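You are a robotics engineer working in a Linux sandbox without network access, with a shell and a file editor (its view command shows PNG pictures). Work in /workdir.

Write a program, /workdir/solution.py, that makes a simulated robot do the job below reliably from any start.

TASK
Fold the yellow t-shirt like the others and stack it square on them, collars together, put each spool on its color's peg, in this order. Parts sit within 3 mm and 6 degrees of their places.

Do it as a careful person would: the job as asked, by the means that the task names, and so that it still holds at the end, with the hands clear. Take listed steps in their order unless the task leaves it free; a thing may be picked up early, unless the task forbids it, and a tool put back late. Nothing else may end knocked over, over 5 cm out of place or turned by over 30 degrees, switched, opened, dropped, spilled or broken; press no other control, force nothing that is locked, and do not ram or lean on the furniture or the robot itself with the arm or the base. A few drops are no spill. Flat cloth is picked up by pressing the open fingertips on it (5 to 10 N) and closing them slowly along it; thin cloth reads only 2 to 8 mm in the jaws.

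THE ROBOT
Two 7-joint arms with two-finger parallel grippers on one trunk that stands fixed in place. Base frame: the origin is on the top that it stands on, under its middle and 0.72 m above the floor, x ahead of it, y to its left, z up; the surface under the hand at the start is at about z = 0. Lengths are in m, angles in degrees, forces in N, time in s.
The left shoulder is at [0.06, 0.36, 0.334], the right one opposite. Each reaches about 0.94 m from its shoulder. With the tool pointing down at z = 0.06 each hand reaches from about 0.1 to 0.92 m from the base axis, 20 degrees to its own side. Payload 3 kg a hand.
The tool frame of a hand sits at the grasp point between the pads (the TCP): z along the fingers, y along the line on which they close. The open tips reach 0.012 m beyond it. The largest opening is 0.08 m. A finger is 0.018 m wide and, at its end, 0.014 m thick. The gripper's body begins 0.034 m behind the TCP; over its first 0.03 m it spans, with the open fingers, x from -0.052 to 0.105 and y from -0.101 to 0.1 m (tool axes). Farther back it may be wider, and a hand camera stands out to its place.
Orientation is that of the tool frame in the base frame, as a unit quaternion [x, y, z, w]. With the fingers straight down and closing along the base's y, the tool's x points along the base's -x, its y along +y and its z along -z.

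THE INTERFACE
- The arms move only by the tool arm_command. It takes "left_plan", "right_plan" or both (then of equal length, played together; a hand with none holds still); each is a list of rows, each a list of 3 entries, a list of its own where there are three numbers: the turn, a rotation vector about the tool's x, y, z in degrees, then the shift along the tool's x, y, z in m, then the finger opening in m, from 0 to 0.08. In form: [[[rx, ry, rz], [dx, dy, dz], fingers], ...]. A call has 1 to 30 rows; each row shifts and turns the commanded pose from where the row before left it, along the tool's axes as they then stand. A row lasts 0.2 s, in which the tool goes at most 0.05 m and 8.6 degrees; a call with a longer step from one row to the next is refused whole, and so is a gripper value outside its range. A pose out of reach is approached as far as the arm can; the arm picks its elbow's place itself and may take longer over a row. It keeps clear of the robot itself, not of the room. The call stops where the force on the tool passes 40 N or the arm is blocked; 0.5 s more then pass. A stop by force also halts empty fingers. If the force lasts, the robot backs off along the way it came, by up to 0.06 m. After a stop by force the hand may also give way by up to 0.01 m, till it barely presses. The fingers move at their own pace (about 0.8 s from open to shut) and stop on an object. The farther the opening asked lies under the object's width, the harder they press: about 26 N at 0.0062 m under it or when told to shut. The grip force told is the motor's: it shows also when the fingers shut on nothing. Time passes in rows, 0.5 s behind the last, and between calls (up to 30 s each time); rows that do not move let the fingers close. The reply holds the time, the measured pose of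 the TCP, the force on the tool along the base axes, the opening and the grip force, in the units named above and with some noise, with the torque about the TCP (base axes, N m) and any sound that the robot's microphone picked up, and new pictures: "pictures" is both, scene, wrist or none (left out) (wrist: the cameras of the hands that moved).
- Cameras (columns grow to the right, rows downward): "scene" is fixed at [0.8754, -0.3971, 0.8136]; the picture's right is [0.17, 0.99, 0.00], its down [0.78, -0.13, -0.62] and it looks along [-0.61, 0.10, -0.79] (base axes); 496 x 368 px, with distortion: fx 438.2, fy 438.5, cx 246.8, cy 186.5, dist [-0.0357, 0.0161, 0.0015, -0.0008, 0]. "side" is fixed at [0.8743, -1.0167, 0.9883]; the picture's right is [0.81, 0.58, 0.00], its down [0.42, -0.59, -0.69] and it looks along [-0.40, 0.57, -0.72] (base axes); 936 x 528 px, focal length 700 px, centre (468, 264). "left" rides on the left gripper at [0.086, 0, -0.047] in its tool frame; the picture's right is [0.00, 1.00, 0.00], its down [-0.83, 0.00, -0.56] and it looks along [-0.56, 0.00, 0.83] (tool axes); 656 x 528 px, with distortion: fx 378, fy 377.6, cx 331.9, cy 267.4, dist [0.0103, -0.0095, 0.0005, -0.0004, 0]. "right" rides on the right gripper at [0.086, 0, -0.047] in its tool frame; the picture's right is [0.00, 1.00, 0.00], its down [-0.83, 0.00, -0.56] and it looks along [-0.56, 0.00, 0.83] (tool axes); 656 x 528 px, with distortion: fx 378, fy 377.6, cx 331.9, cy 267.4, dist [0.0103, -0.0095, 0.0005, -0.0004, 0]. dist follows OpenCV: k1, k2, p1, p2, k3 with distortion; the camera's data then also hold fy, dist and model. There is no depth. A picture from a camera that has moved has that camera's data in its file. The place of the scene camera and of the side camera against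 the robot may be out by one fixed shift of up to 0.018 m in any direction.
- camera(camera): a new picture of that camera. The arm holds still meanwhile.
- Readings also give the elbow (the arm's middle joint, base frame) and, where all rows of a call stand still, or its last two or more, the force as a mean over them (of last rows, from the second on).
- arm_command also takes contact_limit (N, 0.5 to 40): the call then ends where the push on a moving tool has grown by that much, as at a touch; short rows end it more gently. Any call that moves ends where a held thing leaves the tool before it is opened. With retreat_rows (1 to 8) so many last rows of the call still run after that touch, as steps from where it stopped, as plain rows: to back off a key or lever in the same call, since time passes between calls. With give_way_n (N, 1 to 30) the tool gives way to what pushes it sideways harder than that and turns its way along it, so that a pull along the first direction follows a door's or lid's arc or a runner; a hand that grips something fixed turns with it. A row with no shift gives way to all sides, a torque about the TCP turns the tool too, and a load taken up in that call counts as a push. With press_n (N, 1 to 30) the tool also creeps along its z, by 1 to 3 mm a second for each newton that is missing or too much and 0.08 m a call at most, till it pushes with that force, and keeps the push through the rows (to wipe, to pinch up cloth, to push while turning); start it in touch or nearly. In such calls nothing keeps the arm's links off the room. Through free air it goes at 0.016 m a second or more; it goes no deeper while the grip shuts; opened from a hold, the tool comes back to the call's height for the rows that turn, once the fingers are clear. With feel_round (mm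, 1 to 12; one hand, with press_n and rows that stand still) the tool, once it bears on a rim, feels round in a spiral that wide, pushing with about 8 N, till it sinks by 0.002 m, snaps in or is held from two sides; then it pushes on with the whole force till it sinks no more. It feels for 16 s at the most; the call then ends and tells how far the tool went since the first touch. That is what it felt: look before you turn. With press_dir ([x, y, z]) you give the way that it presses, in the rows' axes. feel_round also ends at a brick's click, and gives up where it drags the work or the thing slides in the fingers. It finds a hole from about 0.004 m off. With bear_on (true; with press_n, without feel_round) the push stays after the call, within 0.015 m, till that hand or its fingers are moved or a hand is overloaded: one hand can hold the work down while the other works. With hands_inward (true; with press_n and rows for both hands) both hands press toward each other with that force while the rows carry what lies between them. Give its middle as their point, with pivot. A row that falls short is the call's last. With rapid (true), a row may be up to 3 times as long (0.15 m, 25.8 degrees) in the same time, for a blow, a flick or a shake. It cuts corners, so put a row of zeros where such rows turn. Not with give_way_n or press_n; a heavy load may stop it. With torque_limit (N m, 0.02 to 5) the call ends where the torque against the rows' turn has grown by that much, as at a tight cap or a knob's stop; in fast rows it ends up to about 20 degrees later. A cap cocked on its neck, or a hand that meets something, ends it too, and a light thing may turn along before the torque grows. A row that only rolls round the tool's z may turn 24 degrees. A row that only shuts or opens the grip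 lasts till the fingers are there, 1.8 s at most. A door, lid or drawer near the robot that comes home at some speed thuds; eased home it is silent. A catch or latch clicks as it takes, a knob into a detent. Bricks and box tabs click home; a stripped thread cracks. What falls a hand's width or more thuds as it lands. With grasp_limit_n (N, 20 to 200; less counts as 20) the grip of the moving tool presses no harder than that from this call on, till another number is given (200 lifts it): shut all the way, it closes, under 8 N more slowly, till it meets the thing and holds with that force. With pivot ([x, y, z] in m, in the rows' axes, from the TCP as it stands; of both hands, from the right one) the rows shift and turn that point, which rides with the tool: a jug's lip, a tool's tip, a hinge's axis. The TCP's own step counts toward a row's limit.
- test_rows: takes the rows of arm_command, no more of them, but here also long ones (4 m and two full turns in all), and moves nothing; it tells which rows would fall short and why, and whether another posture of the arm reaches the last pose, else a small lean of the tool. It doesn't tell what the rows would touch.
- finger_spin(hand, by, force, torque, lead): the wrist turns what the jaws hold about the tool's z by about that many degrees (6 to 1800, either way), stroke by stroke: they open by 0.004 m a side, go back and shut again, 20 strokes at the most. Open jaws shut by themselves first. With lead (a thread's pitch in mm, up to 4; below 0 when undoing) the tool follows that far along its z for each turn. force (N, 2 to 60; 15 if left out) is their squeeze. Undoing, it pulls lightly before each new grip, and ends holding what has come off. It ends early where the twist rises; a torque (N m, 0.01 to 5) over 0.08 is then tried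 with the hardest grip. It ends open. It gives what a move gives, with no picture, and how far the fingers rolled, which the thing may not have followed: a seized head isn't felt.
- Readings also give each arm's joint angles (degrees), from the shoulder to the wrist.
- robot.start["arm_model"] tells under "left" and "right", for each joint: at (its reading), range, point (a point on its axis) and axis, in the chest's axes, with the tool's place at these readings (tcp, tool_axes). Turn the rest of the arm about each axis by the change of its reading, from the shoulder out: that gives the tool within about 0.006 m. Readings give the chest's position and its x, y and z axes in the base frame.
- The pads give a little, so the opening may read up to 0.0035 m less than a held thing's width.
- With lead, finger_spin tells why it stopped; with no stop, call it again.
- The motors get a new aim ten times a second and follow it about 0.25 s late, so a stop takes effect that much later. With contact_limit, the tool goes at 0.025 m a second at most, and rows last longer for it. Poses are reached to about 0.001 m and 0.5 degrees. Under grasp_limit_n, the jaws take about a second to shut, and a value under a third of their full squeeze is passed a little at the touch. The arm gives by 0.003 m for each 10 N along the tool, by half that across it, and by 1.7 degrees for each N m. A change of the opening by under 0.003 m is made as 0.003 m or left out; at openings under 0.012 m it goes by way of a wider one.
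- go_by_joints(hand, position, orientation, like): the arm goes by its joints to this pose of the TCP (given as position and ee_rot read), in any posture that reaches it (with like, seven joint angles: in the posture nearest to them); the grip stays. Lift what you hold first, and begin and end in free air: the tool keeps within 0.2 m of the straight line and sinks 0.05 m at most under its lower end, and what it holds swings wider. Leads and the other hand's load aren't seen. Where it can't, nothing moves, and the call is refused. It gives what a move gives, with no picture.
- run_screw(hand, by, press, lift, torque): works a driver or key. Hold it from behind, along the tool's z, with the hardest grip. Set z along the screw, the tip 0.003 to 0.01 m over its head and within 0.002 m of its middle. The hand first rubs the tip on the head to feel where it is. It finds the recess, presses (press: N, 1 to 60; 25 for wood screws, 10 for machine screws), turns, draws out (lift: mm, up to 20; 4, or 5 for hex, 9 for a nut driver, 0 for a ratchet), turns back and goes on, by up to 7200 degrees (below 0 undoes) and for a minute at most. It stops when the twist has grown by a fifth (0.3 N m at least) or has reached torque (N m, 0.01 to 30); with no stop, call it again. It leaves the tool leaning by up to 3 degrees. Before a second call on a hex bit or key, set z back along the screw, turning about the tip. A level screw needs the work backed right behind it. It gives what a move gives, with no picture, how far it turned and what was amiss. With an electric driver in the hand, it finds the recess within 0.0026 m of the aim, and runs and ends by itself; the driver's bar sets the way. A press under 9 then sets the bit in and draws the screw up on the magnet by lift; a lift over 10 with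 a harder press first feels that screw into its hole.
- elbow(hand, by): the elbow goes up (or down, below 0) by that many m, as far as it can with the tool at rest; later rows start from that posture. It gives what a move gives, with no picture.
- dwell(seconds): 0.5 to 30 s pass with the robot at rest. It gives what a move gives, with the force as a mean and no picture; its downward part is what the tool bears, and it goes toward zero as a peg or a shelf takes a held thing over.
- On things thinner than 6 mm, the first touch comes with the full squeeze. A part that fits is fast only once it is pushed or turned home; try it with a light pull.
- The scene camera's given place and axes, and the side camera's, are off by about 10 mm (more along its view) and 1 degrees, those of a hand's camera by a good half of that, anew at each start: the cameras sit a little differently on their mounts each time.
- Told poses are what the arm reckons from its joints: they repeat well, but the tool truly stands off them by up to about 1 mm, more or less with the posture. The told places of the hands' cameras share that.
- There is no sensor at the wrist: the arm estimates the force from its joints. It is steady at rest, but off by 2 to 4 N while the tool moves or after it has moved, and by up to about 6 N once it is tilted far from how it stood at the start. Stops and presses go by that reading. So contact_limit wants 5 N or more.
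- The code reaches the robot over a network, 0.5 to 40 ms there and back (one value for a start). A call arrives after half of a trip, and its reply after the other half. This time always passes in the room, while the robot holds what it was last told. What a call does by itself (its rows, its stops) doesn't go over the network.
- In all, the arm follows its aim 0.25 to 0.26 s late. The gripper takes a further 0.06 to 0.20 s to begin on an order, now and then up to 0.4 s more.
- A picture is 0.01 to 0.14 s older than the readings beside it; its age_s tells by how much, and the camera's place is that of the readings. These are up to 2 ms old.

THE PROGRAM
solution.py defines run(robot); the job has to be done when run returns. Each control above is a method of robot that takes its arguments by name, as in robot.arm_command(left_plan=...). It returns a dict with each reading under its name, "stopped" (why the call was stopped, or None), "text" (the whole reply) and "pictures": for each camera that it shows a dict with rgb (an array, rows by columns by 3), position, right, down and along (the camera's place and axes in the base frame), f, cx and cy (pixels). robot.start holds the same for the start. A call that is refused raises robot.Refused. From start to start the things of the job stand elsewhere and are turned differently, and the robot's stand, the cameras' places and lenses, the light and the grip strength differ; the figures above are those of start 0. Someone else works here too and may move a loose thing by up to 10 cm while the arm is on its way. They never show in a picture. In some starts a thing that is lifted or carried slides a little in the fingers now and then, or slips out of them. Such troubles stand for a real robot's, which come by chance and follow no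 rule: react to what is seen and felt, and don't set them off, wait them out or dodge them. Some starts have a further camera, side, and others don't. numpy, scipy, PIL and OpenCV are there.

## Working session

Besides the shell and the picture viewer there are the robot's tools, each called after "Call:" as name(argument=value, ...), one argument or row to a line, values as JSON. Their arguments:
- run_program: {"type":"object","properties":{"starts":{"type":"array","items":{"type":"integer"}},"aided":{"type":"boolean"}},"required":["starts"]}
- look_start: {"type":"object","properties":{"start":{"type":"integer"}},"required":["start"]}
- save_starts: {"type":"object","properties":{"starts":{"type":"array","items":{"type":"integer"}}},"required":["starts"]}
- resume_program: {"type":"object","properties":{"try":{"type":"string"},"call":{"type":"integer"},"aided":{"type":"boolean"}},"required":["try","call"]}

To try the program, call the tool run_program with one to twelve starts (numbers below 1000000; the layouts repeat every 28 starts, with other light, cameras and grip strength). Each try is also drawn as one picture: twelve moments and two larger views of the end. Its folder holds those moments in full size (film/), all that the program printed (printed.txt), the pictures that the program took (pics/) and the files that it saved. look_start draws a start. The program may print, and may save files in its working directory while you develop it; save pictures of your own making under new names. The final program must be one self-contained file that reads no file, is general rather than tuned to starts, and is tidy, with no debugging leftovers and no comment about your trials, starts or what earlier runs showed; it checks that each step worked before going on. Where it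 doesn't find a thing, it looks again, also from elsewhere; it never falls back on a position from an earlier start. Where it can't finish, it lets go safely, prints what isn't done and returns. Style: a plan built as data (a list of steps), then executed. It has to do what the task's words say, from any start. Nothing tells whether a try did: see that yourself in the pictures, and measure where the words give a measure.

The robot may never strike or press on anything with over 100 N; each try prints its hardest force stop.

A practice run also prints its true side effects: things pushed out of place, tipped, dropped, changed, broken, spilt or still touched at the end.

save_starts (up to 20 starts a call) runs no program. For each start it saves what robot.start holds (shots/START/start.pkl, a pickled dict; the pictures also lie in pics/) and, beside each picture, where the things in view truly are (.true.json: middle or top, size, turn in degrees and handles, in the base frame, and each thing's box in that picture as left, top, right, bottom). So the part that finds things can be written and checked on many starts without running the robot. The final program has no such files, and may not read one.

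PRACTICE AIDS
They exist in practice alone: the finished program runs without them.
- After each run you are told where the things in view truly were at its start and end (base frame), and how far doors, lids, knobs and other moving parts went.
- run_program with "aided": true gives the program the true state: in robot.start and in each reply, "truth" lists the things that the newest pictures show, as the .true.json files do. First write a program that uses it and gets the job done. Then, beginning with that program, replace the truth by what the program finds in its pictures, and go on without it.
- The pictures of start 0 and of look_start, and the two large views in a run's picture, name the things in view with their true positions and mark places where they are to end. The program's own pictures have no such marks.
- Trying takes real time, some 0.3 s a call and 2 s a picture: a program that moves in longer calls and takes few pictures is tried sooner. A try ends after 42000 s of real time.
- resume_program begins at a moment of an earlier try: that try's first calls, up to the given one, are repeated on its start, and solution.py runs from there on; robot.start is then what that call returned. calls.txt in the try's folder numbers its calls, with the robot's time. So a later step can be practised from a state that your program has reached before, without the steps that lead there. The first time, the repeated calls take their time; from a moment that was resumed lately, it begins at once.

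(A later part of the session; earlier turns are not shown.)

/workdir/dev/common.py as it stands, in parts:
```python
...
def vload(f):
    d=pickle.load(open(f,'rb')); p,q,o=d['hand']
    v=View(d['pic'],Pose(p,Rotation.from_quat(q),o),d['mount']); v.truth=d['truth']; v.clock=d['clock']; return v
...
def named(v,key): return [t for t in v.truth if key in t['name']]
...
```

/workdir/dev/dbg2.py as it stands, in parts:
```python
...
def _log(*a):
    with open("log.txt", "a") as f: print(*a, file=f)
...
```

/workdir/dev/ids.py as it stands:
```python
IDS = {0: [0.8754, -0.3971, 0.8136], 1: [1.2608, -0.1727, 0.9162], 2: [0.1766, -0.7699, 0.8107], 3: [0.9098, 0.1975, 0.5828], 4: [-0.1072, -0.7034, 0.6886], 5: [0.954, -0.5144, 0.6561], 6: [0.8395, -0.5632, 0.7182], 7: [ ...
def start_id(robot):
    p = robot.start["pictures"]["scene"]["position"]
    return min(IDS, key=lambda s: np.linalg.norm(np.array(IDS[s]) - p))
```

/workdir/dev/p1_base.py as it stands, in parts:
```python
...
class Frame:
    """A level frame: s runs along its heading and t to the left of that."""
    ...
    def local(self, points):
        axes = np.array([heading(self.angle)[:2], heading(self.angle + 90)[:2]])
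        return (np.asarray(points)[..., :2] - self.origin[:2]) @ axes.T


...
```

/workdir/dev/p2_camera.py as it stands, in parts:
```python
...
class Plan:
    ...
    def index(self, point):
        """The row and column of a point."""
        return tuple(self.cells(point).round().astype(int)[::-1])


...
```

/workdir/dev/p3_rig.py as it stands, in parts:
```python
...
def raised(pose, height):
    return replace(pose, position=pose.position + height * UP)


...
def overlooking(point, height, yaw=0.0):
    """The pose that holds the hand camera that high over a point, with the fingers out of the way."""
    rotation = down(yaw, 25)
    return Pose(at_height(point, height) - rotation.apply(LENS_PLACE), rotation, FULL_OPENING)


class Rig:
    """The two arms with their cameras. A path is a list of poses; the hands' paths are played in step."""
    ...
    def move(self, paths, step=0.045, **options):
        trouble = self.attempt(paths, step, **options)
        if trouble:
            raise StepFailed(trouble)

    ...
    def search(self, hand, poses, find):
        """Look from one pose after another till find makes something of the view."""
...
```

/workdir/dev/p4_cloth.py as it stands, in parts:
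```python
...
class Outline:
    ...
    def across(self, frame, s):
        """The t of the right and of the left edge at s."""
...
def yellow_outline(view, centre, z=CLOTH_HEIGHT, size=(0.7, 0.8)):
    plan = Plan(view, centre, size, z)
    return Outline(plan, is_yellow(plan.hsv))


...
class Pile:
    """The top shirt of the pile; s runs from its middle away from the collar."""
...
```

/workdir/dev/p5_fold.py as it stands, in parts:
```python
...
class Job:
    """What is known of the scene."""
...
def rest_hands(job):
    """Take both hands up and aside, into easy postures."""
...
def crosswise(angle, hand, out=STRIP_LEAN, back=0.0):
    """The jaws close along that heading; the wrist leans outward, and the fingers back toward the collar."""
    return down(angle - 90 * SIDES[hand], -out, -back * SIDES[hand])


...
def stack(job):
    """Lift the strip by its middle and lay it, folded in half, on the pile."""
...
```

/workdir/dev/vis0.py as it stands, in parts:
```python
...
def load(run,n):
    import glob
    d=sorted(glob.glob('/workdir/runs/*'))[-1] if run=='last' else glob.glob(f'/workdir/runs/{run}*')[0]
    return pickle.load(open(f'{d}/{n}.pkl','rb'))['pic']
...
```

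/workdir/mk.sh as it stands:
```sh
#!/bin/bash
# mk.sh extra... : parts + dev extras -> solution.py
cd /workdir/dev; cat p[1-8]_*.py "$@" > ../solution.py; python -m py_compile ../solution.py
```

```bash
cd /workdir/dev; cat > t_post.py <<'E'
import sys,re,glob
for d in sorted(glob.glob('/workdir/runs/%s_start*'%sys.argv[1])):
    print(d)
    for blk in open(d+'/log.txt').read().split('#PILE')[1:]:
        head=blk.split('\n')[0]; L=[l for l in blk.split('\n') if l.startswith('t=') and '| l' in l and ' r [' in l]
        out=[]
        for i in map(int,sys.argv[2:]):
            m=re.findall(r'([lr]) \[([^\]]*)\].*?q=(\S+)',L[i]); out.append(' '.join(q for h,p,q in m[:1 if i>3 else 2]))
        print('  ',head,'|',' | '.join(out),'F'*blk.count('#CAN False'), 'REACH' if 'reach' in blk else '')
E
python t_post.py 029 3 6 7
```

```text
/workdir/runs/029_start11
    0.359 0.331 109 (0.15, 0.13, 0.17) | -21,52,63,149,52,-22,-118 70,24,-23,143,110,29,-146 | -144,57,128,165,-7,92,-70 | -108,35,74,166,-21,13,-85 FFFFFFFF 
    0.406 0.348 121 (0.15, 0.13, 0.17) | -20,51,62,149,50,-22,-116 70,24,-23,144,110,30,-146 | -161,58,135,171,6,74,-56 | -102,33,71,164,-9,6,-84 FFFFF 
    0.338 0.342 85 (0.15, 0.13, 0.17) | -20,51,62,148,51,-21,-117 70,24,-23,143,110,30,-146 | -161,68,129,167,-16,95,-83 | -112,60,74,156,-56,44,-78  
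    0.453 0.335 88 (0.15, 0.13, 0.17) | -20,50,62,149,51,-21,-117 69,24,-23,143,110,30,-146 | -140,49,122,154,-10,79,-82 | -81,41,64,142,-17,32,-97  
    0.359 0.331 109 (0.2, 0.15, 0.12) | -20,50,61,149,48,-21,-113 56,23,-10,143,110,24,-149 | -144,58,128,165,-7,92,-70 | -109,35,74,166,-22,12,-84 FFFFFFFF 
    0.406 0.348 121 (0.2, 0.15, 0.12) | -19,49,61,149,48,-20,-113 56,23,-9,143,110,25,-149 | -164,56,138,171,8,74,-58 | -102,33,71,164,-9,6,-84 FFFFF 
    0.338 0.342 85 (0.2, 0.15, 0.12) | -20,50,62,149,48,-21,-114 56,23,-10,143,109,25,-148 | -161,69,128,167,-17,95,-83 | -112,61,74,156,-56,45,-78  
    0.453 0.335 88 (0.2, 0.15, 0.12) | -19,49,61,150,46,-20,-112 56,23,-10,143,110,25,-149 | -141,50,122,155,-11,79,-82 | -81,41,64,142,-17,32,-96  
/workdir/runs/029_start13
    0.334 0.218 88 (0.15, 0.13, 0.17) | 3,47,51,138,42,-16,-96 38,18,-5,152,104,27,-158 | -16,-48,13,169,33,98,-100 | -10,3,21,160,69,31,-146 FFFF 
    0.399 0.258 66 (0.15, 0.13, 0.17) | 3,47,52,137,47,-17,-100 38,18,-4,152,105,27,-159 | -27,-30,17,154,20,89,-130 | -20,15,23,144,36,40,-142  
    0.334 0.243 113 (0.15, 0.13, 0.17) | 3,46,51,138,43,-16,-96 37,18,-4,152,104,27,-158 | -13,-50,17,170,39,98,-96 | -48,-3,56,167,93,28,-148 FFFFFFFF 
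    0.449 0.257 111 (0.15, 0.13, 0.17) | -2,55,61,132,68,-23,-126 38,18,-5,152,104,27,-158 | -7,-44,8,169,43,71,-86 | -5,11,7,149,75,27,-137  
    0.334 0.218 88 (0.2, 0.15, 0.12) | 3,47,52,138,46,-16,-99 23,18,9,152,103,23,-159 | -14,-47,12,169,32,98,-99 | -8,3,18,160,69,31,-146 FFFF 
    0.399 0.258 66 (0.2, 0.15, 0.12) | 3,47,52,137,48,-16,-100 24,18,9,151,104,23,-160 | -22,-30,12,155,19,88,-128 | -15,14,18,144,37,41,-143  
    0.334 0.243 113 (0.2, 0.15, 0.12) | 2,48,53,137,49,-17,-102 25,18,8,152,104,23,-160 | -10,-50,14,171,38,97,-94 | -52,-4,60,167,94,29,-148 FFFFFFFF 
    0.449 0.257 111 (0.2, 0.15, 0.12) | 3,47,52,138,44,-17,-98 24,18,9,152,105,23,-161 | -19,-46,19,168,49,77,-91 | -22,12,24,149,71,24,-135  
/workdir/runs/029_start2
    0.431 0.284 113 (0.15, 0.13, 0.17) | -10,52,61,142,57,-21,-117 39,20,1,147,108,23,-155 | -22,-52,16,171,46,80,-92 | -23,9,21,152,73,26,-139  
    0.47 0.285 96 (0.15, 0.13, 0.17) | -10,52,60,142,56,-21,-117 39,20,1,148,108,24,-155 | -28,-31,17,157,36,81,-108 | -26,17,22,141,49,32,-132  
    0.35 0.29 75 (0.15, 0.13, 0.17) | -10,52,61,141,59,-22,-120 40,20,-0,147,108,24,-155 | -10,-44,-9,165,11,90,-117 | 7,7,-8,154,49,40,-150  
    0.34 0.28 110 (0.15, 0.13, 0.17) | -10,51,60,142,56,-21,-117 41,20,-1,147,108,24,-155 | -20,-46,15,168,30,100,-104 | -17,-1,16,165,81,29,-148 FFFFFFFF 
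    0.431 0.284 113 (0.2, 0.15, 0.12) | -9,50,59,143,50,-20,-110 29,20,11,147,108,21,-158 | -24,-52,18,170,47,82,-92 | -27,9,25,152,74,25,-139  
    0.47 0.285 96 (0.2, 0.15, 0.12) | -9,49,58,143,49,-20,-108 29,20,11,147,108,20,-157 | -30,-32,19,157,36,82,-109 | -30,18,26,141,47,31,-131  
    0.35 0.29 75 (0.2, 0.15, 0.12) | -8,48,58,143,50,-19,-110 29,20,10,147,108,21,-157 | -8,-44,-11,165,10,89,-116 | 10,7,-11,154,50,41,-151  
    0.34 0.28 110 (0.2, 0.15, 0.12) | -9,49,58,143,49,-19,-109 28,20,12,147,108,20,-158 | -20,-47,15,168,31,100,-104 | -17,-1,16,165,81,29,-148 FFFFFFFF 
```

```bash
cd /workdir/dev; cp old/r028/p5_fold.py p5_fold.py; cat > e19.py <<'E'

def run(robot):
    job = Job(Rig(robot)); rig = job.rig
    yc = [t for t in robot.start["truth"] if "yellow" in t["name"]][0]["centre"][1]
    sid = start_id(robot)
    piles = [(.359,.331,109),(.406,.348,121),(.338,.342,85)] if yc > -.08 else [(.334,.218,88),(.399,.258,66),(.334,.243,113)]
    job.middle = np.array([0.365, yc, 0])
    globals()["check_hold"] = lambda *a: None
    def pinch(job, holds, *a):
        if V == "left first":
            rig.move({"left": [raised(holds["left"], 0.07)]})
            rig.move({"left": [raised(holds["left"], 0.0)]})
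        if V == "left first ahead":
            rig.move({"left": [raised(holds["left"], 0.07)], "right": [replace(holds["right"], position=holds["right"].position + [0.15, -0.15, 0.14])]})
            rig.move({"left": [raised(holds["left"], 0.0)]})
        rig.move({hand: [raised(hold, 0.07)] for hand, hold in holds.items() if hand == "right" or V[0] != "l"})
        rig.move({hand: [raised(hold, -0.004)] for hand, hold in holds.items()})
    globals()["pinch"] = pinch
    globals()["is_strip"] = lambda job: True
    for V, lean in {11: [("left first", 30), ("left first ahead", 30)], 3: [("both", 33), ("both", 36)], 13: [("left first", 30), ("both", 34)]}[sid]:
      for (x, y, a), shift in zip(piles, (0.045, 0.06, 0.035)):
        frame = Frame(np.array([0.146, yc + shift, 0]), 0.0)
        globals()["strip_frame"] = lambda job: (frame, 0.446)
        globals()["STRIP_LEAN"] = lean; crosswise.__defaults__ = (lean, 0.0)
        job.pile = Pile(Frame(np.array([x, y, 0]), a - 90), 0.218, 0.179, 0.036 + 0.01)
        _log("#PILE", x, y, a, V, lean)
        rest_hands(job); rig.move({"left": [overlooking(job.middle, 0.53)]})
        try: stack(job)
        except Exception as e: print(x, y, a, "FAILED", e)
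E
cd ..; ./mk.sh dbg2.py ids.py e19.py
```

```text
(no output)
```

Call:
run_program(
  starts=[11,3,13],
  aided=true,
)

```text
start 11: the program ran to its end; ended at 220 s after 119 calls; force stops 0; side effects: none; picture: runs/030_start11/film.png
truly, at the start (base frame, m): yellow t-shirt middle [0.356, -0.055, 0.002], its own corners (two of the hem, then the upper outer ends) [[0.587, 0.112, 0.002], [0.588, -0.221, 0.002], [0.241, -0.307, 0.003], [0.241, 0.197, 0.003]], the middle of its top edge [0.153, -0.055, 0.002], 100% lying open; red darning spool middle [0.533, -0.512, 0.022], turned 157.0 degrees; green darning spool middle [0.453, -0.437, 0.022], turned -174.0 degrees; white darning spool middle [0.396, -0.436, 0.022], turned -58.0 degrees; blue darning spool middle [0.542, -0.345, 0.022], turned -69.0 degrees; orange darning spool middle [0.506, -0.435, 0.022], turned 170.0 degrees; purple darning spool middle [0.348, -0.568, 0.022], turned 56.0 degrees; spool peg board middle [0.28, -0.44, 0.029], turned 90.0 degrees
truly, at the end (base frame, m): yellow t-shirt middle [0.356, -0.055, 0.002], its own corners (two of the hem, then the upper outer ends) [[0.587, 0.112, 0.002], [0.588, -0.221, 0.002], [0.241, -0.307, 0.002], [0.241, 0.198, 0.002]], the middle of its top edge [0.153, -0.055, 0.002], 100% lying open; red darning spool middle [0.533, -0.512, 0.022], turned 157.0 degrees; green darning spool middle [0.453, -0.437, 0.022], turned -174.0 degrees; white darning spool middle [0.396, -0.436, 0.022], turned -58.0 degrees; blue darning spool middle [0.542, -0.345, 0.022], turned -69.0 degrees; orange darning spool middle [0.506, -0.435, 0.022], turned 170.0 degrees; purple darning spool middle [0.348, -0.568, 0.022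], turned 56.0 degrees; folded blue t-shirt middle [0.338, 0.342, 0.031], turned 85.0 degrees; folded green t-shirt middle [0.34, 0.355, 0.01], turned 82.0 degrees

start 3: the program ran to its end; ended at 207 s after 122 calls; force stops 0; side effects: none; picture: runs/030_start3/film.png
truly, at the start (base frame, m): yellow t-shirt middle [0.356, -0.055, 0.002], its own corners (two of the hem, then the upper outer ends) [[0.587, 0.112, 0.002], [0.588, -0.221, 0.002], [0.241, -0.307, 0.003], [0.241, 0.197, 0.003]], the middle of its top edge [0.153, -0.055, 0.002], 100% lying open; red darning spool middle [0.47, -0.419, 0.022], turned 114.0 degrees; green darning spool middle [0.554, -0.365, 0.022], turned 23.0 degrees; white darning spool middle [0.39, -0.553, 0.022], turned -169.0 degrees; blue darning spool middle [0.414, -0.479, 0.022], turned -99.0 degrees; orange darning spool middle [0.431, -0.349, 0.022], turned -119.0 degrees; purple darning spool middle [0.58, -0.475, 0.022], turned 50.0 degrees; spool peg board middle [0.28, -0.44, 0.029], turned 90.0 degrees
truly, at the end (base frame, m): yellow t-shirt middle [0.356, -0.055, 0.002], its own corners (two of the hem, then the upper outer ends) [[0.587, 0.112, 0.002], [0.588, -0.221, 0.002], [0.241, -0.307, 0.002], [0.241, 0.198, 0.003]], the middle of its top edge [0.153, -0.055, 0.002], 100% lying open; red darning spool middle [0.47, -0.419, 0.022], turned 114.0 degrees; green darning spool middle [0.554, -0.365, 0.022], turned 23.0 degrees; white darning spool middle [0.39, -0.553, 0.022], turned -169.0 degrees; blue darning spool middle [0.414, -0.479, 0.022], turned -99.0 degrees; orange darning spool middle [0.431, -0.349, 0.022], turned -119.0 degrees; purple darning spool middle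 [0.58, -0.475, 0.022], turned 50.0 degrees; folded blue t-shirt middle [0.359, 0.331, 0.031], turned 109.0 degrees; folded green t-shirt middle [0.357, 0.337, 0.01], turned 107.0 degrees

start 13: the program ran to its end; ended at 221 s after 126 calls; force stops 0; side effects: none; picture: runs/030_start13/film.png
truly, at the start (base frame, m): yellow t-shirt middle [0.356, -0.155, 0.002], its own corners (two of the hem, then the upper outer ends) [[0.587, 0.012, 0.002], [0.588, -0.321, 0.002], [0.241, -0.407, 0.003], [0.241, 0.097, 0.003]], the middle of its top edge [0.153, -0.155, 0.002], 100% lying open; red darning spool middle [0.498, -0.409, 0.022], turned 47.0 degrees; green darning spool middle [0.382, -0.528, 0.022], turned 101.0 degrees; white darning spool middle [0.49, -0.603, 0.022], turned -109.0 degrees; blue darning spool middle [0.436, -0.626, 0.022], turned 173.0 degrees; orange darning spool middle [0.563, -0.408, 0.022], turned -101.0 degrees; purple darning spool middle [0.361, -0.408, 0.022], turned 109.0 degrees; spool peg board middle [0.28, -0.54, 0.029], turned 90.0 degrees
truly, at the end (base frame, m): yellow t-shirt middle [0.356, -0.155, 0.002], its own corners (two of the hem, then the upper outer ends) [[0.587, 0.012, 0.002], [0.588, -0.321, 0.002], [0.241, -0.407, 0.002], [0.241, 0.097, 0.002]], the middle of its top edge [0.154, -0.155, 0.002], 100% lying open; red darning spool middle [0.498, -0.409, 0.022], turned 47.0 degrees; green darning spool middle [0.382, -0.528, 0.022], turned 101.0 degrees; white darning spool middle [0.49, -0.603, 0.022], turned -109.0 degrees; blue darning spool middle [0.436, -0.626, 0.022], turned 173.0 degrees; orange darning spool middle [0.563, -0.408, 0.022], turned -101.0 degrees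; purple darning spool middle [0.361, -0.408, 0.022], turned 109.0 degrees; folded blue t-shirt middle [0.334, 0.218, 0.031], turned 88.0 degrees; folded green t-shirt middle [0.336, 0.229, 0.01], turned 85.0 degrees
```

```bash
cd /workdir/dev; python t_post.py 030 -7 -4 -3
```

```text
/workdir/runs/030_start11
    0.359 0.331 109 left first 30 | 47,25,0,140,110,21,-150 163,-43,-130,154,12,-18,-82 | -10,-50,-16,171,19,90,-84 78,23,-20,102,56,73,-66 | 14,3,-26,161,70,33,-148 74,52,-20,84,63,41,-93 FFFF 
    0.406 0.348 121 left first 30 | 44,19,2,144,104,21,-145 160,-40,-122,154,27,-15,-90 | -73,-57,59,170,73,89,-123 81,41,-30,90,60,58,-96 | -110,-38,100,155,94,63,-146 74,59,-23,74,73,33,-117 F REACH
    0.338 0.342 85 left first 30 | 46,26,3,138,110,20,-150 161,-44,-130,155,13,-18,-84 | -4,-53,-28,168,-1,91,-105 124,29,-57,109,72,48,-53 | 34,7,-44,156,54,43,-155 102,57,-47,96,91,38,-80  
    0.359 0.331 109 left first ahead 30 | 46,25,2,140,109,21,-150 163,-44,-131,154,9,-17,-80 | -10,-49,-16,171,19,90,-84 81,24,-24,101,57,74,-67 | 14,3,-26,161,70,33,-148 76,53,-23,83,66,43,-94 FFFF 
    0.406 0.348 121 left first ahead 30 | 46,24,-0,141,110,22,-152 163,-46,-126,151,28,-18,-95 | -46,-63,25,173,50,94,-100 96,34,-48,94,61,81,-86 | -112,-33,101,155,92,59,-146 83,64,-37,74,85,41,-119 F 
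    0.338 0.342 85 left first ahead 30 | 46,26,2,138,110,20,-149 161,-44,-131,155,9,-18,-81 | -0,-54,-32,168,-3,91,-102 124,30,-58,109,74,48,-53 | 44,9,-55,156,56,45,-156 103,58,-48,96,91,39,-80  
/workdir/runs/030_start13
    0.334 0.218 88 left first 30 | 76,33,-20,129,108,26,-132 84,29,-49,153,109,46,-153 | 32,-56,-37,172,7,84,-69 81,2,-16,131,63,47,-59 | 102,-24,-100,165,28,13,-118 77,33,-17,118,84,21,-102 FFFF 
    0.399 0.258 66 left first 30 | 92,37,-37,132,110,35,-129 88,31,-51,152,110,47,-151 | 50,-52,-58,155,-15,86,-89 87,14,-15,119,52,22,-33 | 107,-42,-113,145,-22,36,-100 68,37,-6,111,73,5,-74  
    0.334 0.243 113 left first 30 | 63,32,-6,126,106,19,-134 80,27,-47,154,107,45,-155 | 28,-55,-26,174,18,82,-70 72,1,-11,132,61,51,-61 | -49,-3,57,167,94,28,-149 67,38,-11,105,62,35,-105 FFFFFFFF 
    0.334 0.218 88 both 34 | 48,32,7,127,113,17,-146 86,32,-53,154,110,54,-155 | 14,-49,-21,171,20,88,-83 70,1,-4,133,70,44,-63 | 40,5,-32,159,73,38,-151 66,32,-6,117,90,17,-111 FFFF 
    0.399 0.258 66 both 34 | 50,30,4,130,114,20,-148 88,33,-53,153,112,54,-154 | 17,-30,-28,155,8,86,-114 89,13,-16,121,61,18,-40 | 27,17,-24,140,51,52,-154 72,38,-10,108,95,6,-93  
    0.334 0.243 113 both 34 | 48,33,8,126,112,16,-146 86,33,-54,154,110,55,-156 | 11,-51,-10,174,29,88,-83 61,-0,-0,134,66,48,-65 | -78,-16,84,168,99,45,-151 56,38,0,106,62,32,-110 FFFFFFFF 
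/workdir/runs/030_start3
    0.359 0.331 109 both 33 | 158,-56,-118,148,45,-22,-116 29,24,13,142,112,20,-159 | -28,-48,0,171,28,96,-95 38,22,26,106,43,61,-61 | -14,3,0,160,71,35,-150 43,51,19,89,29,25,-80 FFFF 
    0.406 0.348 121 both 33 | 155,-54,-119,151,41,-22,-113 31,25,13,140,114,20,-159 | -7,-46,-18,170,28,80,-77 36,34,24,87,32,77,-65 | 12,7,-27,156,80,35,-147 41,59,23,80,22,17,-98 FFFFF 
    0.338 0.342 85 both 33 | 159,-57,-118,147,48,-23,-118 30,24,12,143,112,22,-159 | 27,-57,-56,161,-12,99,-78 43,22,32,111,53,33,-46 | 23,7,-36,155,54,46,-156 50,45,17,103,33,4,-58 FFFF 
    0.359 0.331 109 both 36 | 155,-58,-118,150,37,-23,-112 28,25,13,142,113,24,-162 | -38,-48,8,171,32,99,-101 37,22,27,108,47,59,-63 | -28,4,12,160,71,38,-153 42,51,21,89,34,24,-87 FFFF 
    0.406 0.348 121 both 36 | 152,-57,-119,152,34,-22,-111 30,25,13,140,114,23,-161 | -21,-44,-6,171,36,85,-85 35,33,24,89,36,76,-66 | -11,6,-5,156,80,36,-150 40,60,25,79,28,17,-105 FFFFF 
    0.338 0.342 85 both 36 | 155,-61,-116,148,44,-24,-118 28,24,12,143,113,25,-162 | 26,-56,-58,161,-11,98,-80 42,21,33,113,59,31,-50 | 76,-40,-107,158,-17,32,-107 47,46,21,103,42,1,-69 FFFF 
```

```bash
cd /workdir; grep -h -B1 -A25 'a pose is out of reach' runs/030_start11/log.txt | grep -E '^t=|out of reach' | cut -c1-420; echo; grep -h 'hand out of reach' runs/0{17,19,21,28}_start*/log.txt | cut -c1-260 | sort | uniq -c | sort -rn | head -30; diff dev/p5_fold.py dev/old/r028/p5_fold.py && echo same
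```

```text
t=62.9 v0 {} None | l [0.2789 0.3257 0.2741] F=[-1.2 -0.8 -0.6] gap=0.0798 g=0 q=-46,-63,25,173,49,95,-100 r [0.3286 0.2458 0.2746] F=[ 1.4 -0.7  0.4] gap=0.0796 g=0 q=96,35,-50,93,61,82,-86
t=65.2 v0 {} a pose is out of reach | l [0.3352 0.3612 0.1913] F=[-0.9 -1.7 -0.3] gap=0.0798 g=0 q=-73,-57,59,170,73,89,-123 r [0.3918 0.2841 0.1839] F=[-0.4 -0.7  0. ] gap=0.0796 g=0 q=81,41,-30,90,60,58,-96
left hand out of reach, approached as far as the arm can: row 6 (row 6: the arm would meet the other arm; short by 0.013 m and 1.0 degrees)
t=67.1 v0 {} None | l [0.4309 0.4168 0.0858] F=[ 0.  -0.4  1.3] gap=0.0798 g=0 q=-110,-38,100,155,94,63,-146 r [0.4765 0.3348 0.0855] F=[-0.4 -0.2  0.8] gap=0.0796 g=0 q=74,59,-23,74,73,33,-117
t=70.4 v0 {} None | l [0.4872 0.4519 0.1668] F=[-0.7 -2.4 -0.7] gap=0.0300 g=0 q=-108,-38,87,146,80,69,-136 r [0.5324 0.3688 0.1657] F=[ 0.5 -0.2  0.6] gap=0.0300 g=0 q=69,65,-28,54,63,46,-102
t=73.1 v0 {} None | l [0.3743 0.5158 0.2328] F=[ 0.3 -0.2  0. ] gap=0.0300 g=0 q=-84,-49,61,158,48,62,-107 r [0.5405 0.2414 0.2322] F=[0.8 0.1 0.4] gap=0.0300 g=0 q=79,61,-54,58,46,80,-10

     10 right hand out of reach, approached as far as the arm can: row 1 (row 1: joint 5, 6 at its end (1 is at the shoulder); short by 0.04 m and 7.0 degrees)
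     10 right hand out of reach, approached as far as the arm can: row 1 (row 1: joint 5, 6 at its end (1 is at the shoulder); short by 0.038 m and 7.0 degrees)
     10 right hand out of reach, approached as far as the arm can: row 1 (row 1: joint 5, 6 at its end (1 is at the shoulder); short by 0.036 m and 7.0 degrees)
      9 right hand out of reach, approached as far as the arm can: row 1 (row 1: joint 5, 6 at its end (1 is at the shoulder); short by 0.041 m and 7.0 degrees)
      8 right hand out of reach, approached as far as the arm can: row 1 (row 1: joint 5, 6 at its end (1 is at the shoulder); short by 0.042 m and 8.0 degrees)
      8 right hand out of reach, approached as far as the arm can: row 1 (row 1: joint 5, 6 at its end (1 is at the shoulder); short by 0.031 m and 7.0 degrees)
      7 right hand out of reach, approached as far as the arm can: row 1 (row 1: joint 5, 6 at its end (1 is at the shoulder); short by 0.042 m and 6.0 degrees)
      7 right hand out of reach, approached as far as the arm can: row 1 (row 1: joint 5, 6 at its end (1 is at the shoulder); short by 0.041 m and 6.0 degrees)
      7 right hand out of reach, approached as far as the arm can: row 1 (row 1: joint 5, 6 at its end (1 is at the shoulder); short by 0.04 m and 6.0 degrees)
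      7 right hand out of reach, approached as far as the arm can: row 1 (row 1: joint 5, 6 at its end (1 is at the shoulder); short by 0.029 m and 7.0 degrees)
      6 right hand out of reach, approached as far as the arm can: row 1 (row 1: joint 5, 6 at its end (1 is at the shoulder); short by 0.039 m and 7.0 degrees)
      5 right hand out of reach, approached as far as the arm can: row 1 (row 1: joint 5, 6 at its end (1 is at the shoulder); short by 0.043 m and 8.0 degrees)
      5 right hand out of reach, approached as far as the arm can: row 1 (row 1: joint 5, 6 at its end (1 is at the shoulder); short by 0.034 m and 7.0 degrees)
      4 right hand out of reach, approached as far as the arm can: row 1 (row 1: joint 5, 6 at its end (1 is at the shoulder); short by 0.037 m and 7.0 degrees)
      4 right hand out of reach, approached as far as the arm can: row 1 (row 1: joint 5, 6 at its end (1 is at the shoulder); short by 0.032 m and 8.0 degrees)
      4 right hand out of reach, approached as far as the arm can: row 1 (row 1: joint 5, 6 at its end (1 is at the shoulder); short by 0.032 m and 7.0 degrees)
      4 right hand out of reach, approached as far as the arm can: row 1 (row 1: joint 5, 6 at its end (1 is at the shoulder); short by 0.023 m and 7.0 degrees)
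      4 right hand out of reach, approached as far as the arm can: row 1 (row 1: joint 5, 6 at its end (1 is at the shoulder); short by 0.018 m and 7.0 degrees)
      4 right hand out of reach, approached as far as the arm can: row 1 (row 1: joint 5, 6 at its end (1 is at the shoulder); short by 0.017 m and 7.0 degrees)
      4 right hand out of reach, approached as far as the arm can: row 1 (row 1: joint 5, 6 at its end (1 is at the shoulder); short by 0.015 m and 7.0 degrees)
      3 right hand out of reach, approached as far as the arm can: row 10 (row 10: the arm would meet the robot's body; short by 0.0 m and 0.0 degrees)
      3 right hand out of reach, approached as far as the arm can: row 1 (row 1: joint 5, 6 at its end (1 is at the shoulder); short by 0.039 m and 6.0 degrees)
      3 right hand out of reach, approached as far as the arm can: row 1 (row 1: joint 5, 6 at its end (1 is at the shoulder); short by 0.035 m and 7.0 degrees)
      3 right hand out of reach, approached as far as the arm can: row 1 (row 1: joint 5, 6 at its end (1 is at the shoulder); short by 0.033 m and 7.0 degrees)
      3 right hand out of reach, approached as far as the arm can: row 1 (row 1: joint 5, 6 at its end (1 is at the shoulder); short by 0.03 m and 7.0 degrees)
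      2 right hand out of reach, approached as far as the arm can: row 2 (row 2: the arm would meet the robot's body; short by 0.024 m and 0.0 degrees)
      2 right hand out of reach, approached as far as the arm can: row 2 (row 2: the arm can't take that pose from this posture; short by 0.026 m and 0.0 degrees)
      2 right hand out of reach, approached as far as the arm can: row 2 (row 2: joint 6 at its end (1 is at the shoulder); short by 0.005 m and 0.0 degrees)
      2 right hand out of reach, approached as far as the arm can: row 2 (row 2: joint 6 at its end (1 is at the shoulder); short by 0.003 m and 0.0 degrees)
      2 right hand out of reach, approached as far as the arm can: row 1 (row 1: joint 5, 6 at its end (1 is at the shoulder); short by 0.044 m and 8.0 degrees)
same
```

```bash
cd /workdir/dev; cat > t_neck.py <<'E'
from common import *
import re
for d in sorted(glob.glob('/workdir/runs/%s_start*'%sys.argv[1])):
    V=[vload(f) for f in sorted(glob.glob(d+'/v*l.pkl'))]
    k=max(i for i,v in enumerate(V) if v.position[2]>.48); st,v=V[k],V[k+1]
    if not st.truth: continue
    y0=named(V[0],'yellow')[0]; yc=y0['neck'][1]
    y=named(st,'yellow')[0]; o=yellow_outline(st,np.array([.365,yc,0]),0.008); f=Frame(np.array([y['neck'][0],y['neck'][1],0]),0)
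    e=[o.across(f,s) for s in (0.04,0.1,0.2,0.3,0.4)]
    b=named(v,'blue t-shirt')[0]; y2=named(v,'yellow')[0]; g=Frame(np.array(b['centre']),b['yaw']-90)
    n=g.local(np.array(y2['neck'])); c=g.local(np.array(y2['centre']))
    print(d[-7:],'shift %.3f'%(y['neck'][1]-yc),'edges',' '.join('%4d/%3d'%(a*1000,b*1000) for a,b in e),'| end neck s %4d t %4d z %.3f centre %3d %3d'%(n[0]*1000,n[1]*1000,y2['neck'][2],c[0]*1000,c[1]*1000), y2['lies_open'])
E
python t_neck.py 028
```

```text
start56 shift 0.049 edges  -87/ 91  -87/ 93  -91/ 96  -89/ 96  -84/ 95 | end neck s -106 t    1 z 0.050 centre   1   0 0.28
start57 shift 0.045 edges  -74/ 96  -75/ 95  -76/ 95  -82/ 94  -87/ 91 | end neck s  -84 t  -35 z 0.061 centre   9  -2 0.26
start58 shift 0.044 edges  -72/ 94  -74/ 96  -72/ 98  -77/ 99  -80/ 96 | end neck s  -97 t  -14 z 0.049 centre   5   2 0.25
start59 shift 0.044 edges  -60/ 96  -64/ 96  -67/ 98  -71/ 97  -78/ 97 | end neck s -109 t    1 z 0.054 centre   0   6 0.25
start60 shift 0.055 edges  -73/ 92  -79/ 92  -87/ 90  -91/ 89  -91/ 85 | end neck s  -79 t  -14 z 0.049 centre  25  -2 0.26
start64 shift 0.037 edges  -74/ 97  -77/ 97  -80/ 95  -88/ 91  -96/ 87 | end neck s  -94 t   11 z 0.048 centre   8   5 0.26
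start66 shift 0.041 edges  -62/ 95  -63/ 96  -68/ 98  -75/ 95  -80/ 92 | end neck s  -90 t  -27 z 0.062 centre   6   1 0.25
start73 shift 0.045 edges  -73/ 97  -77/ 99  -80/100  -88/ 99  -88/ 97 | end neck s  -81 t  -15 z 0.047 centre   9   0 0.25
start74 shift 0.048 edges  -73/ 94  -74/ 96  -77/ 97  -80/ 96  -80/ 92 | end neck s  -82 t  -15 z 0.057 centre  17   0 0.26
start77 shift 0.051 edges  -74/ 90  -74/ 91  -77/ 94  -82/ 93  -84/ 90 | end neck s  -96 t  -22 z 0.050 centre   4   1 0.26
start78 shift 0.032 edges  -71/101  -68/103  -68/105  -68/104  -58/101 | end neck s -102 t  -16 z 0.046 centre   0   6 0.25
start81 shift 0.043 edges  -69/ 96  -76/ 99  -83/101  -86/100  -86/ 97 | end neck s -103 t   -7 z 0.048 centre   2   1 0.26
```

```bash
cd /workdir; ls runs/028_start81/film runs/028_start81/pics | head -40; cat dev/t_b3.py; cat dev/t_sn.py | head -30
```

```text
runs/028_start81/film:
00_0s.png
01_19s.png
02_41s.png
03_63s.png
04_93s.png
05_115s.png
06_146s.png
07_176s.png
08_225s.png
09_297s.png
10_376s.png
11_442s.png

runs/028_start81/pics:
000_left.json
000_left.png
000_right.json
000_right.png
000_scene.json
000_scene.png
000_side.json
000_side.png
004_left.json
004_left.png
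009_right.json
009_right.png
013_right.json
013_right.png
016_right.json
016_right.png
020_right.json
020_right.png
026_right.json
026_right.png
030_right.json
030_right.png
035_left.json
035_left.png
038_left.json
# t_b3.py RUNDIR... : packet + height map + oblique views of experiment runs
from common import *
import re
rows=[]
for r in sys.argv[1:]:
    d='/workdir/runs/'+r; L=open(d+'/log.txt').read()
    m=re.search(r'#PILE.*?array\(\[([^\]]*)\]\), angle=(?:np.float64\()?([-\d.]+)',L); f=Frame(np.array(eval(m.group(1))),float(m.group(2)))
    V=[vload(fn) for fn in sorted(glob.glob(d+'/v*l.pkl'))]
    for k,v in enumerate(V):
        if not(.43<v.position[2]<.47 and distance(v.position,f.origin)<.03 and k+2<len(V) and abs(V[k+1].position[2]-.33)<.06 and abs(V[k+2].position[2]-.33)<.06): continue
        ss,tt=np.mgrid[-150:160:1,-140:140:1]*.001
        im=v.sample(f.point(ss[...,None],tt[...,None],0.05))[0].copy()
        P=lambda s_,t_:(int((t_+.14)/.001),int((s_+.15)/.001))
        h=heights(V[k:k+3],f.origin,(.4,.4),np.arange(.03,.096,.002)).astype(np.float32)
        c=Plan(v,f.origin,(.4,.4),.05).cells(f.point(ss[...,None],tt[...,None],0.05)).astype(np.float32)
        h=cv2.remap(h,c,None,cv2.INTER_NEAREST); hm=paint(h,.035,.09).copy()
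        for i in(im,hm): cv2.rectangle(i,P(-.109,-.089),P(.109,.089),(255,0,0),1)
        cv2.putText(im,r[:3]+'_'+r[9:],(5,20),0,.6,(255,255,255),2)
        print(r,'profile',[int(1000*np.median(h[int((x+.15)*1000),80:200])) for x in np.arange(-.07,.121,.015)])
        rows.append(np.hstack([im,hm]+[cv2.resize(w.rgb[40:440,128:528],(310,310),interpolation=cv2.INTER_AREA) for w in V[k+1:k+3]]))
cv2.imwrite('../pics/a.png',np.vstack(rows)[...,::-1])
# t_sn.py RUNDIR : snapshots a*_side/scene cropped around the pile
import sys,glob,cv2,numpy as np
d='/workdir/runs/'+sys.argv[1]
rows=[]
for cam in('side','scene'):
    ims=[cv2.imread(f) for f in sorted(glob.glob(d+f'/a*_{cam}.png'))]
    x0,y0,x1,y1=(dict(side=(440,0,800,260),scene=(256,60,496,330)))[cam]
    ims=[cv2.resize(i[y0:y1,x0:x1],(560,int(560*(y1-y0)/(x1-x0))),interpolation=cv2.INTER_CUBIC) for i in ims]
    while len(ims)%3: ims.append(0*ims[0])
    if cam in sys.argv[2:] or len(sys.argv)==2: rows+=[np.hstack(ims[i:i+3]) for i in range(0,len(ims),3)]
cv2.imwrite('/workdir/pics/a.png',np.vstack(rows))
```

```bash
cd /workdir/dev; cat > t_side.py <<'E'
# t_side.py RUN: the packet as the film's last frame shows it
import sys,glob,json,cv2,numpy as np,re
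ims=[]
for d in sorted(glob.glob('/workdir/runs/%s_start*'%sys.argv[1]),key=lambda d:int(d.split('start')[1])):
    im=cv2.imread(sorted(glob.glob(d+'/film/*.png'))[-1]); hsv=cv2.cvtColor(im,cv2.COLOR_BGR2HSV)
    best=None
    for cam in ('scene','side'):
        try: j=json.load(open(d+f'/pics/000_{cam}.json'))
        except Exception: continue
        if cv2.imread(d+f'/pics/000_{cam}.png').shape==im.shape: best=j
    if best is None: print(d,im.shape); continue
    j=best; L=open(d+'/log.txt').read(); m=re.search(r'#PILE.*?array\(\[([^\]]*)\]',L); p=np.array(eval(m.group(1)))+[0,0,.04]
    q=p-np.array(j['position']); z=q@np.array(j['along']); u=j['cx']+j['f']*(q@np.array(j['right']))/z; v=j['cy']+j['f']*(q@np.array(j['down']))/z
    k=400/(j['f']*.36/z); M=np.array([[k,0,200-k*u],[0,k,140-k*v]])
    c=cv2.warpAffine(im,M,(400,280),flags=cv2.INTER_CUBIC); cv2.putText(c,d.split('start')[1],(5,20),0,.7,(255,255,255),2); ims.append(c)
while len(ims)%4: ims.append(0*ims[0])
cv2.imwrite('/workdir/pics/a.png',np.vstack([np.hstack(ims[i:i+4]) for i in range(0,len(ims),4)]))
E
python t_side.py 028
```

```text
/workdir/runs/028_start56 (400, 640, 3)
/workdir/runs/028_start57 (400, 640, 3)
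/workdir/runs/028_start58 (400, 640, 3)
/workdir/runs/028_start59 (400, 640, 3)
/workdir/runs/028_start60 (400, 640, 3)
/workdir/runs/028_start64 (400, 640, 3)
/workdir/runs/028_start66 (400, 640, 3)
/workdir/runs/028_start73 (400, 640, 3)
/workdir/runs/028_start74 (400, 640, 3)
/workdir/runs/028_start77 (400, 640, 3)
/workdir/runs/028_start78 (400, 640, 3)
/workdir/runs/028_start81 (400, 640, 3)Traceback (most recent call last):
  File "/workdir/dev/t_side.py", line 17, in <module>
    cv2.imwrite('/workdir/pics/a.png',np.vstack([np.hstack(ims[i:i+4]) for i in range(0,len(ims),4)]))
                                      ~~~~~~~~~^^^^^^^^^^^^^^^^^^^^^^^^^^^^^^^^^^^^^^^^^^^^^^^^^^^^^^
    return _nx.concatenate(arrs, 0, dtype=dtype, casting=casting)
           ~~~~~~~~~~~~~~~^^^^^^^^^^^^^^^^^^^^^^^^^^^^^^^^^^^^^^^
ValueError: need at least one array to concatenate
```

View /workdir/pics/a.png

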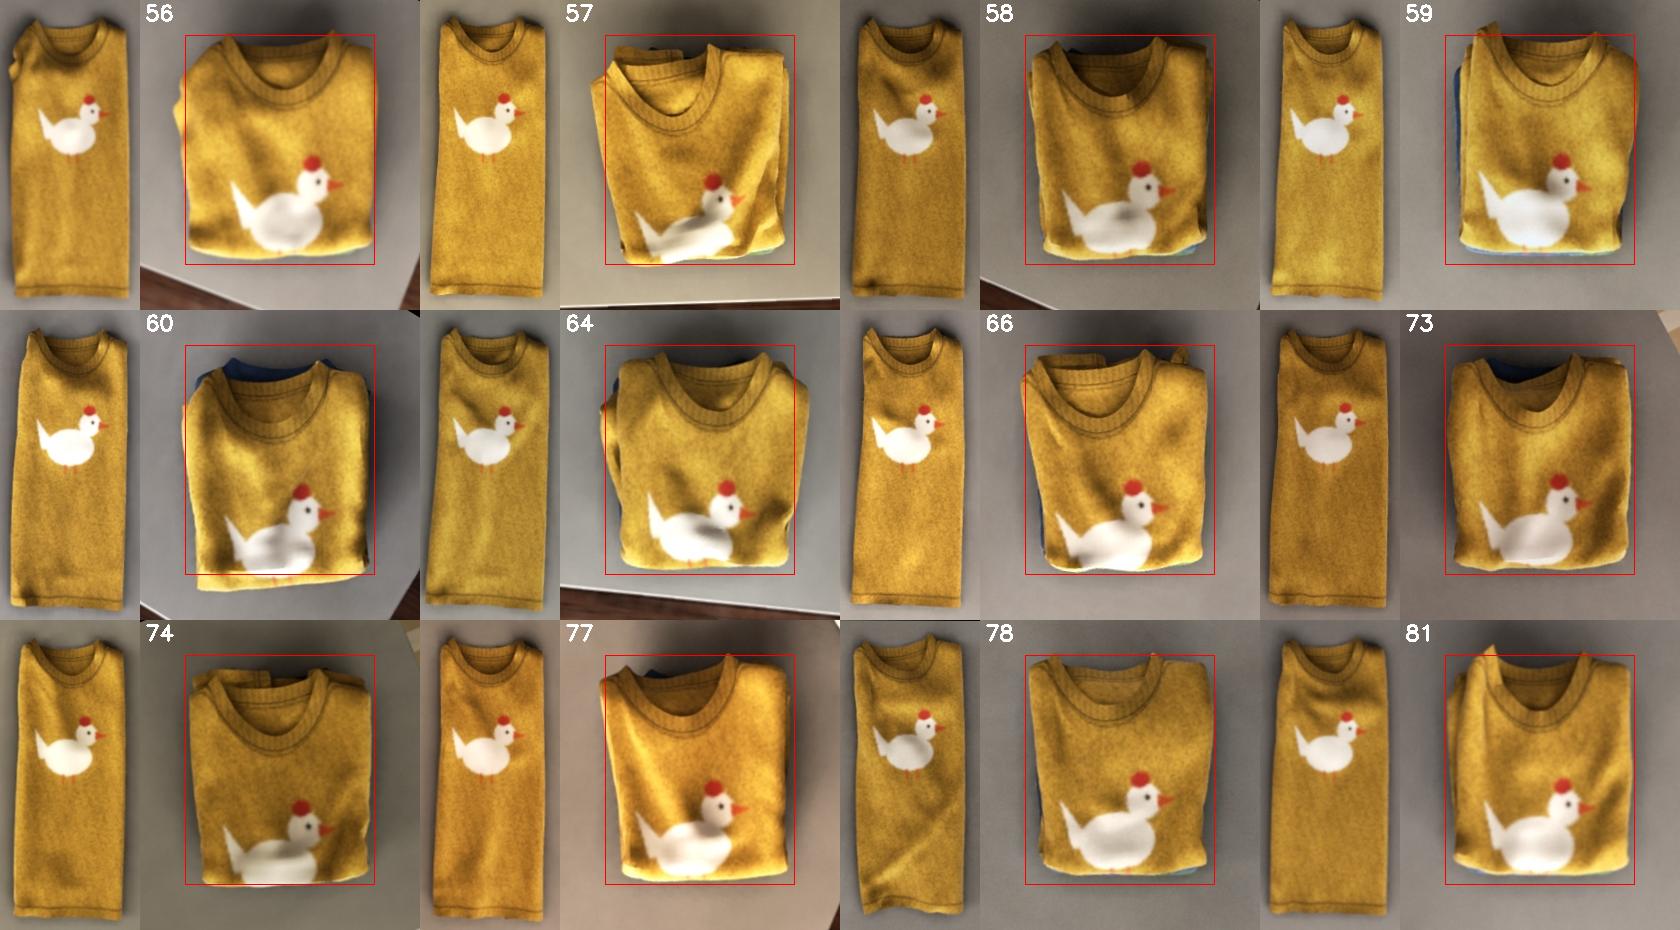

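```bash
cd /workdir/dev; python - <<'E'
s=open('t_side.py').read()
a=s.index("    best=None"); b=s.index("    j=best;")
s=s[:a]+"    best=json.load(open(d+'/pics/000_scene.json')); h,w=cv2.imread(d+'/pics/000_scene.png').shape[:2]; k0=min(640/w,400/h); best.update(f=best['f']*k0,cx=best['cx']*k0+(640-w*k0)/2,cy=best['cy']*k0+(400-h*k0)/2)\n"+s[b:]
open('t_side.py','w').write(s)
E
python t_side.py 028
```

```text
(no output)
```

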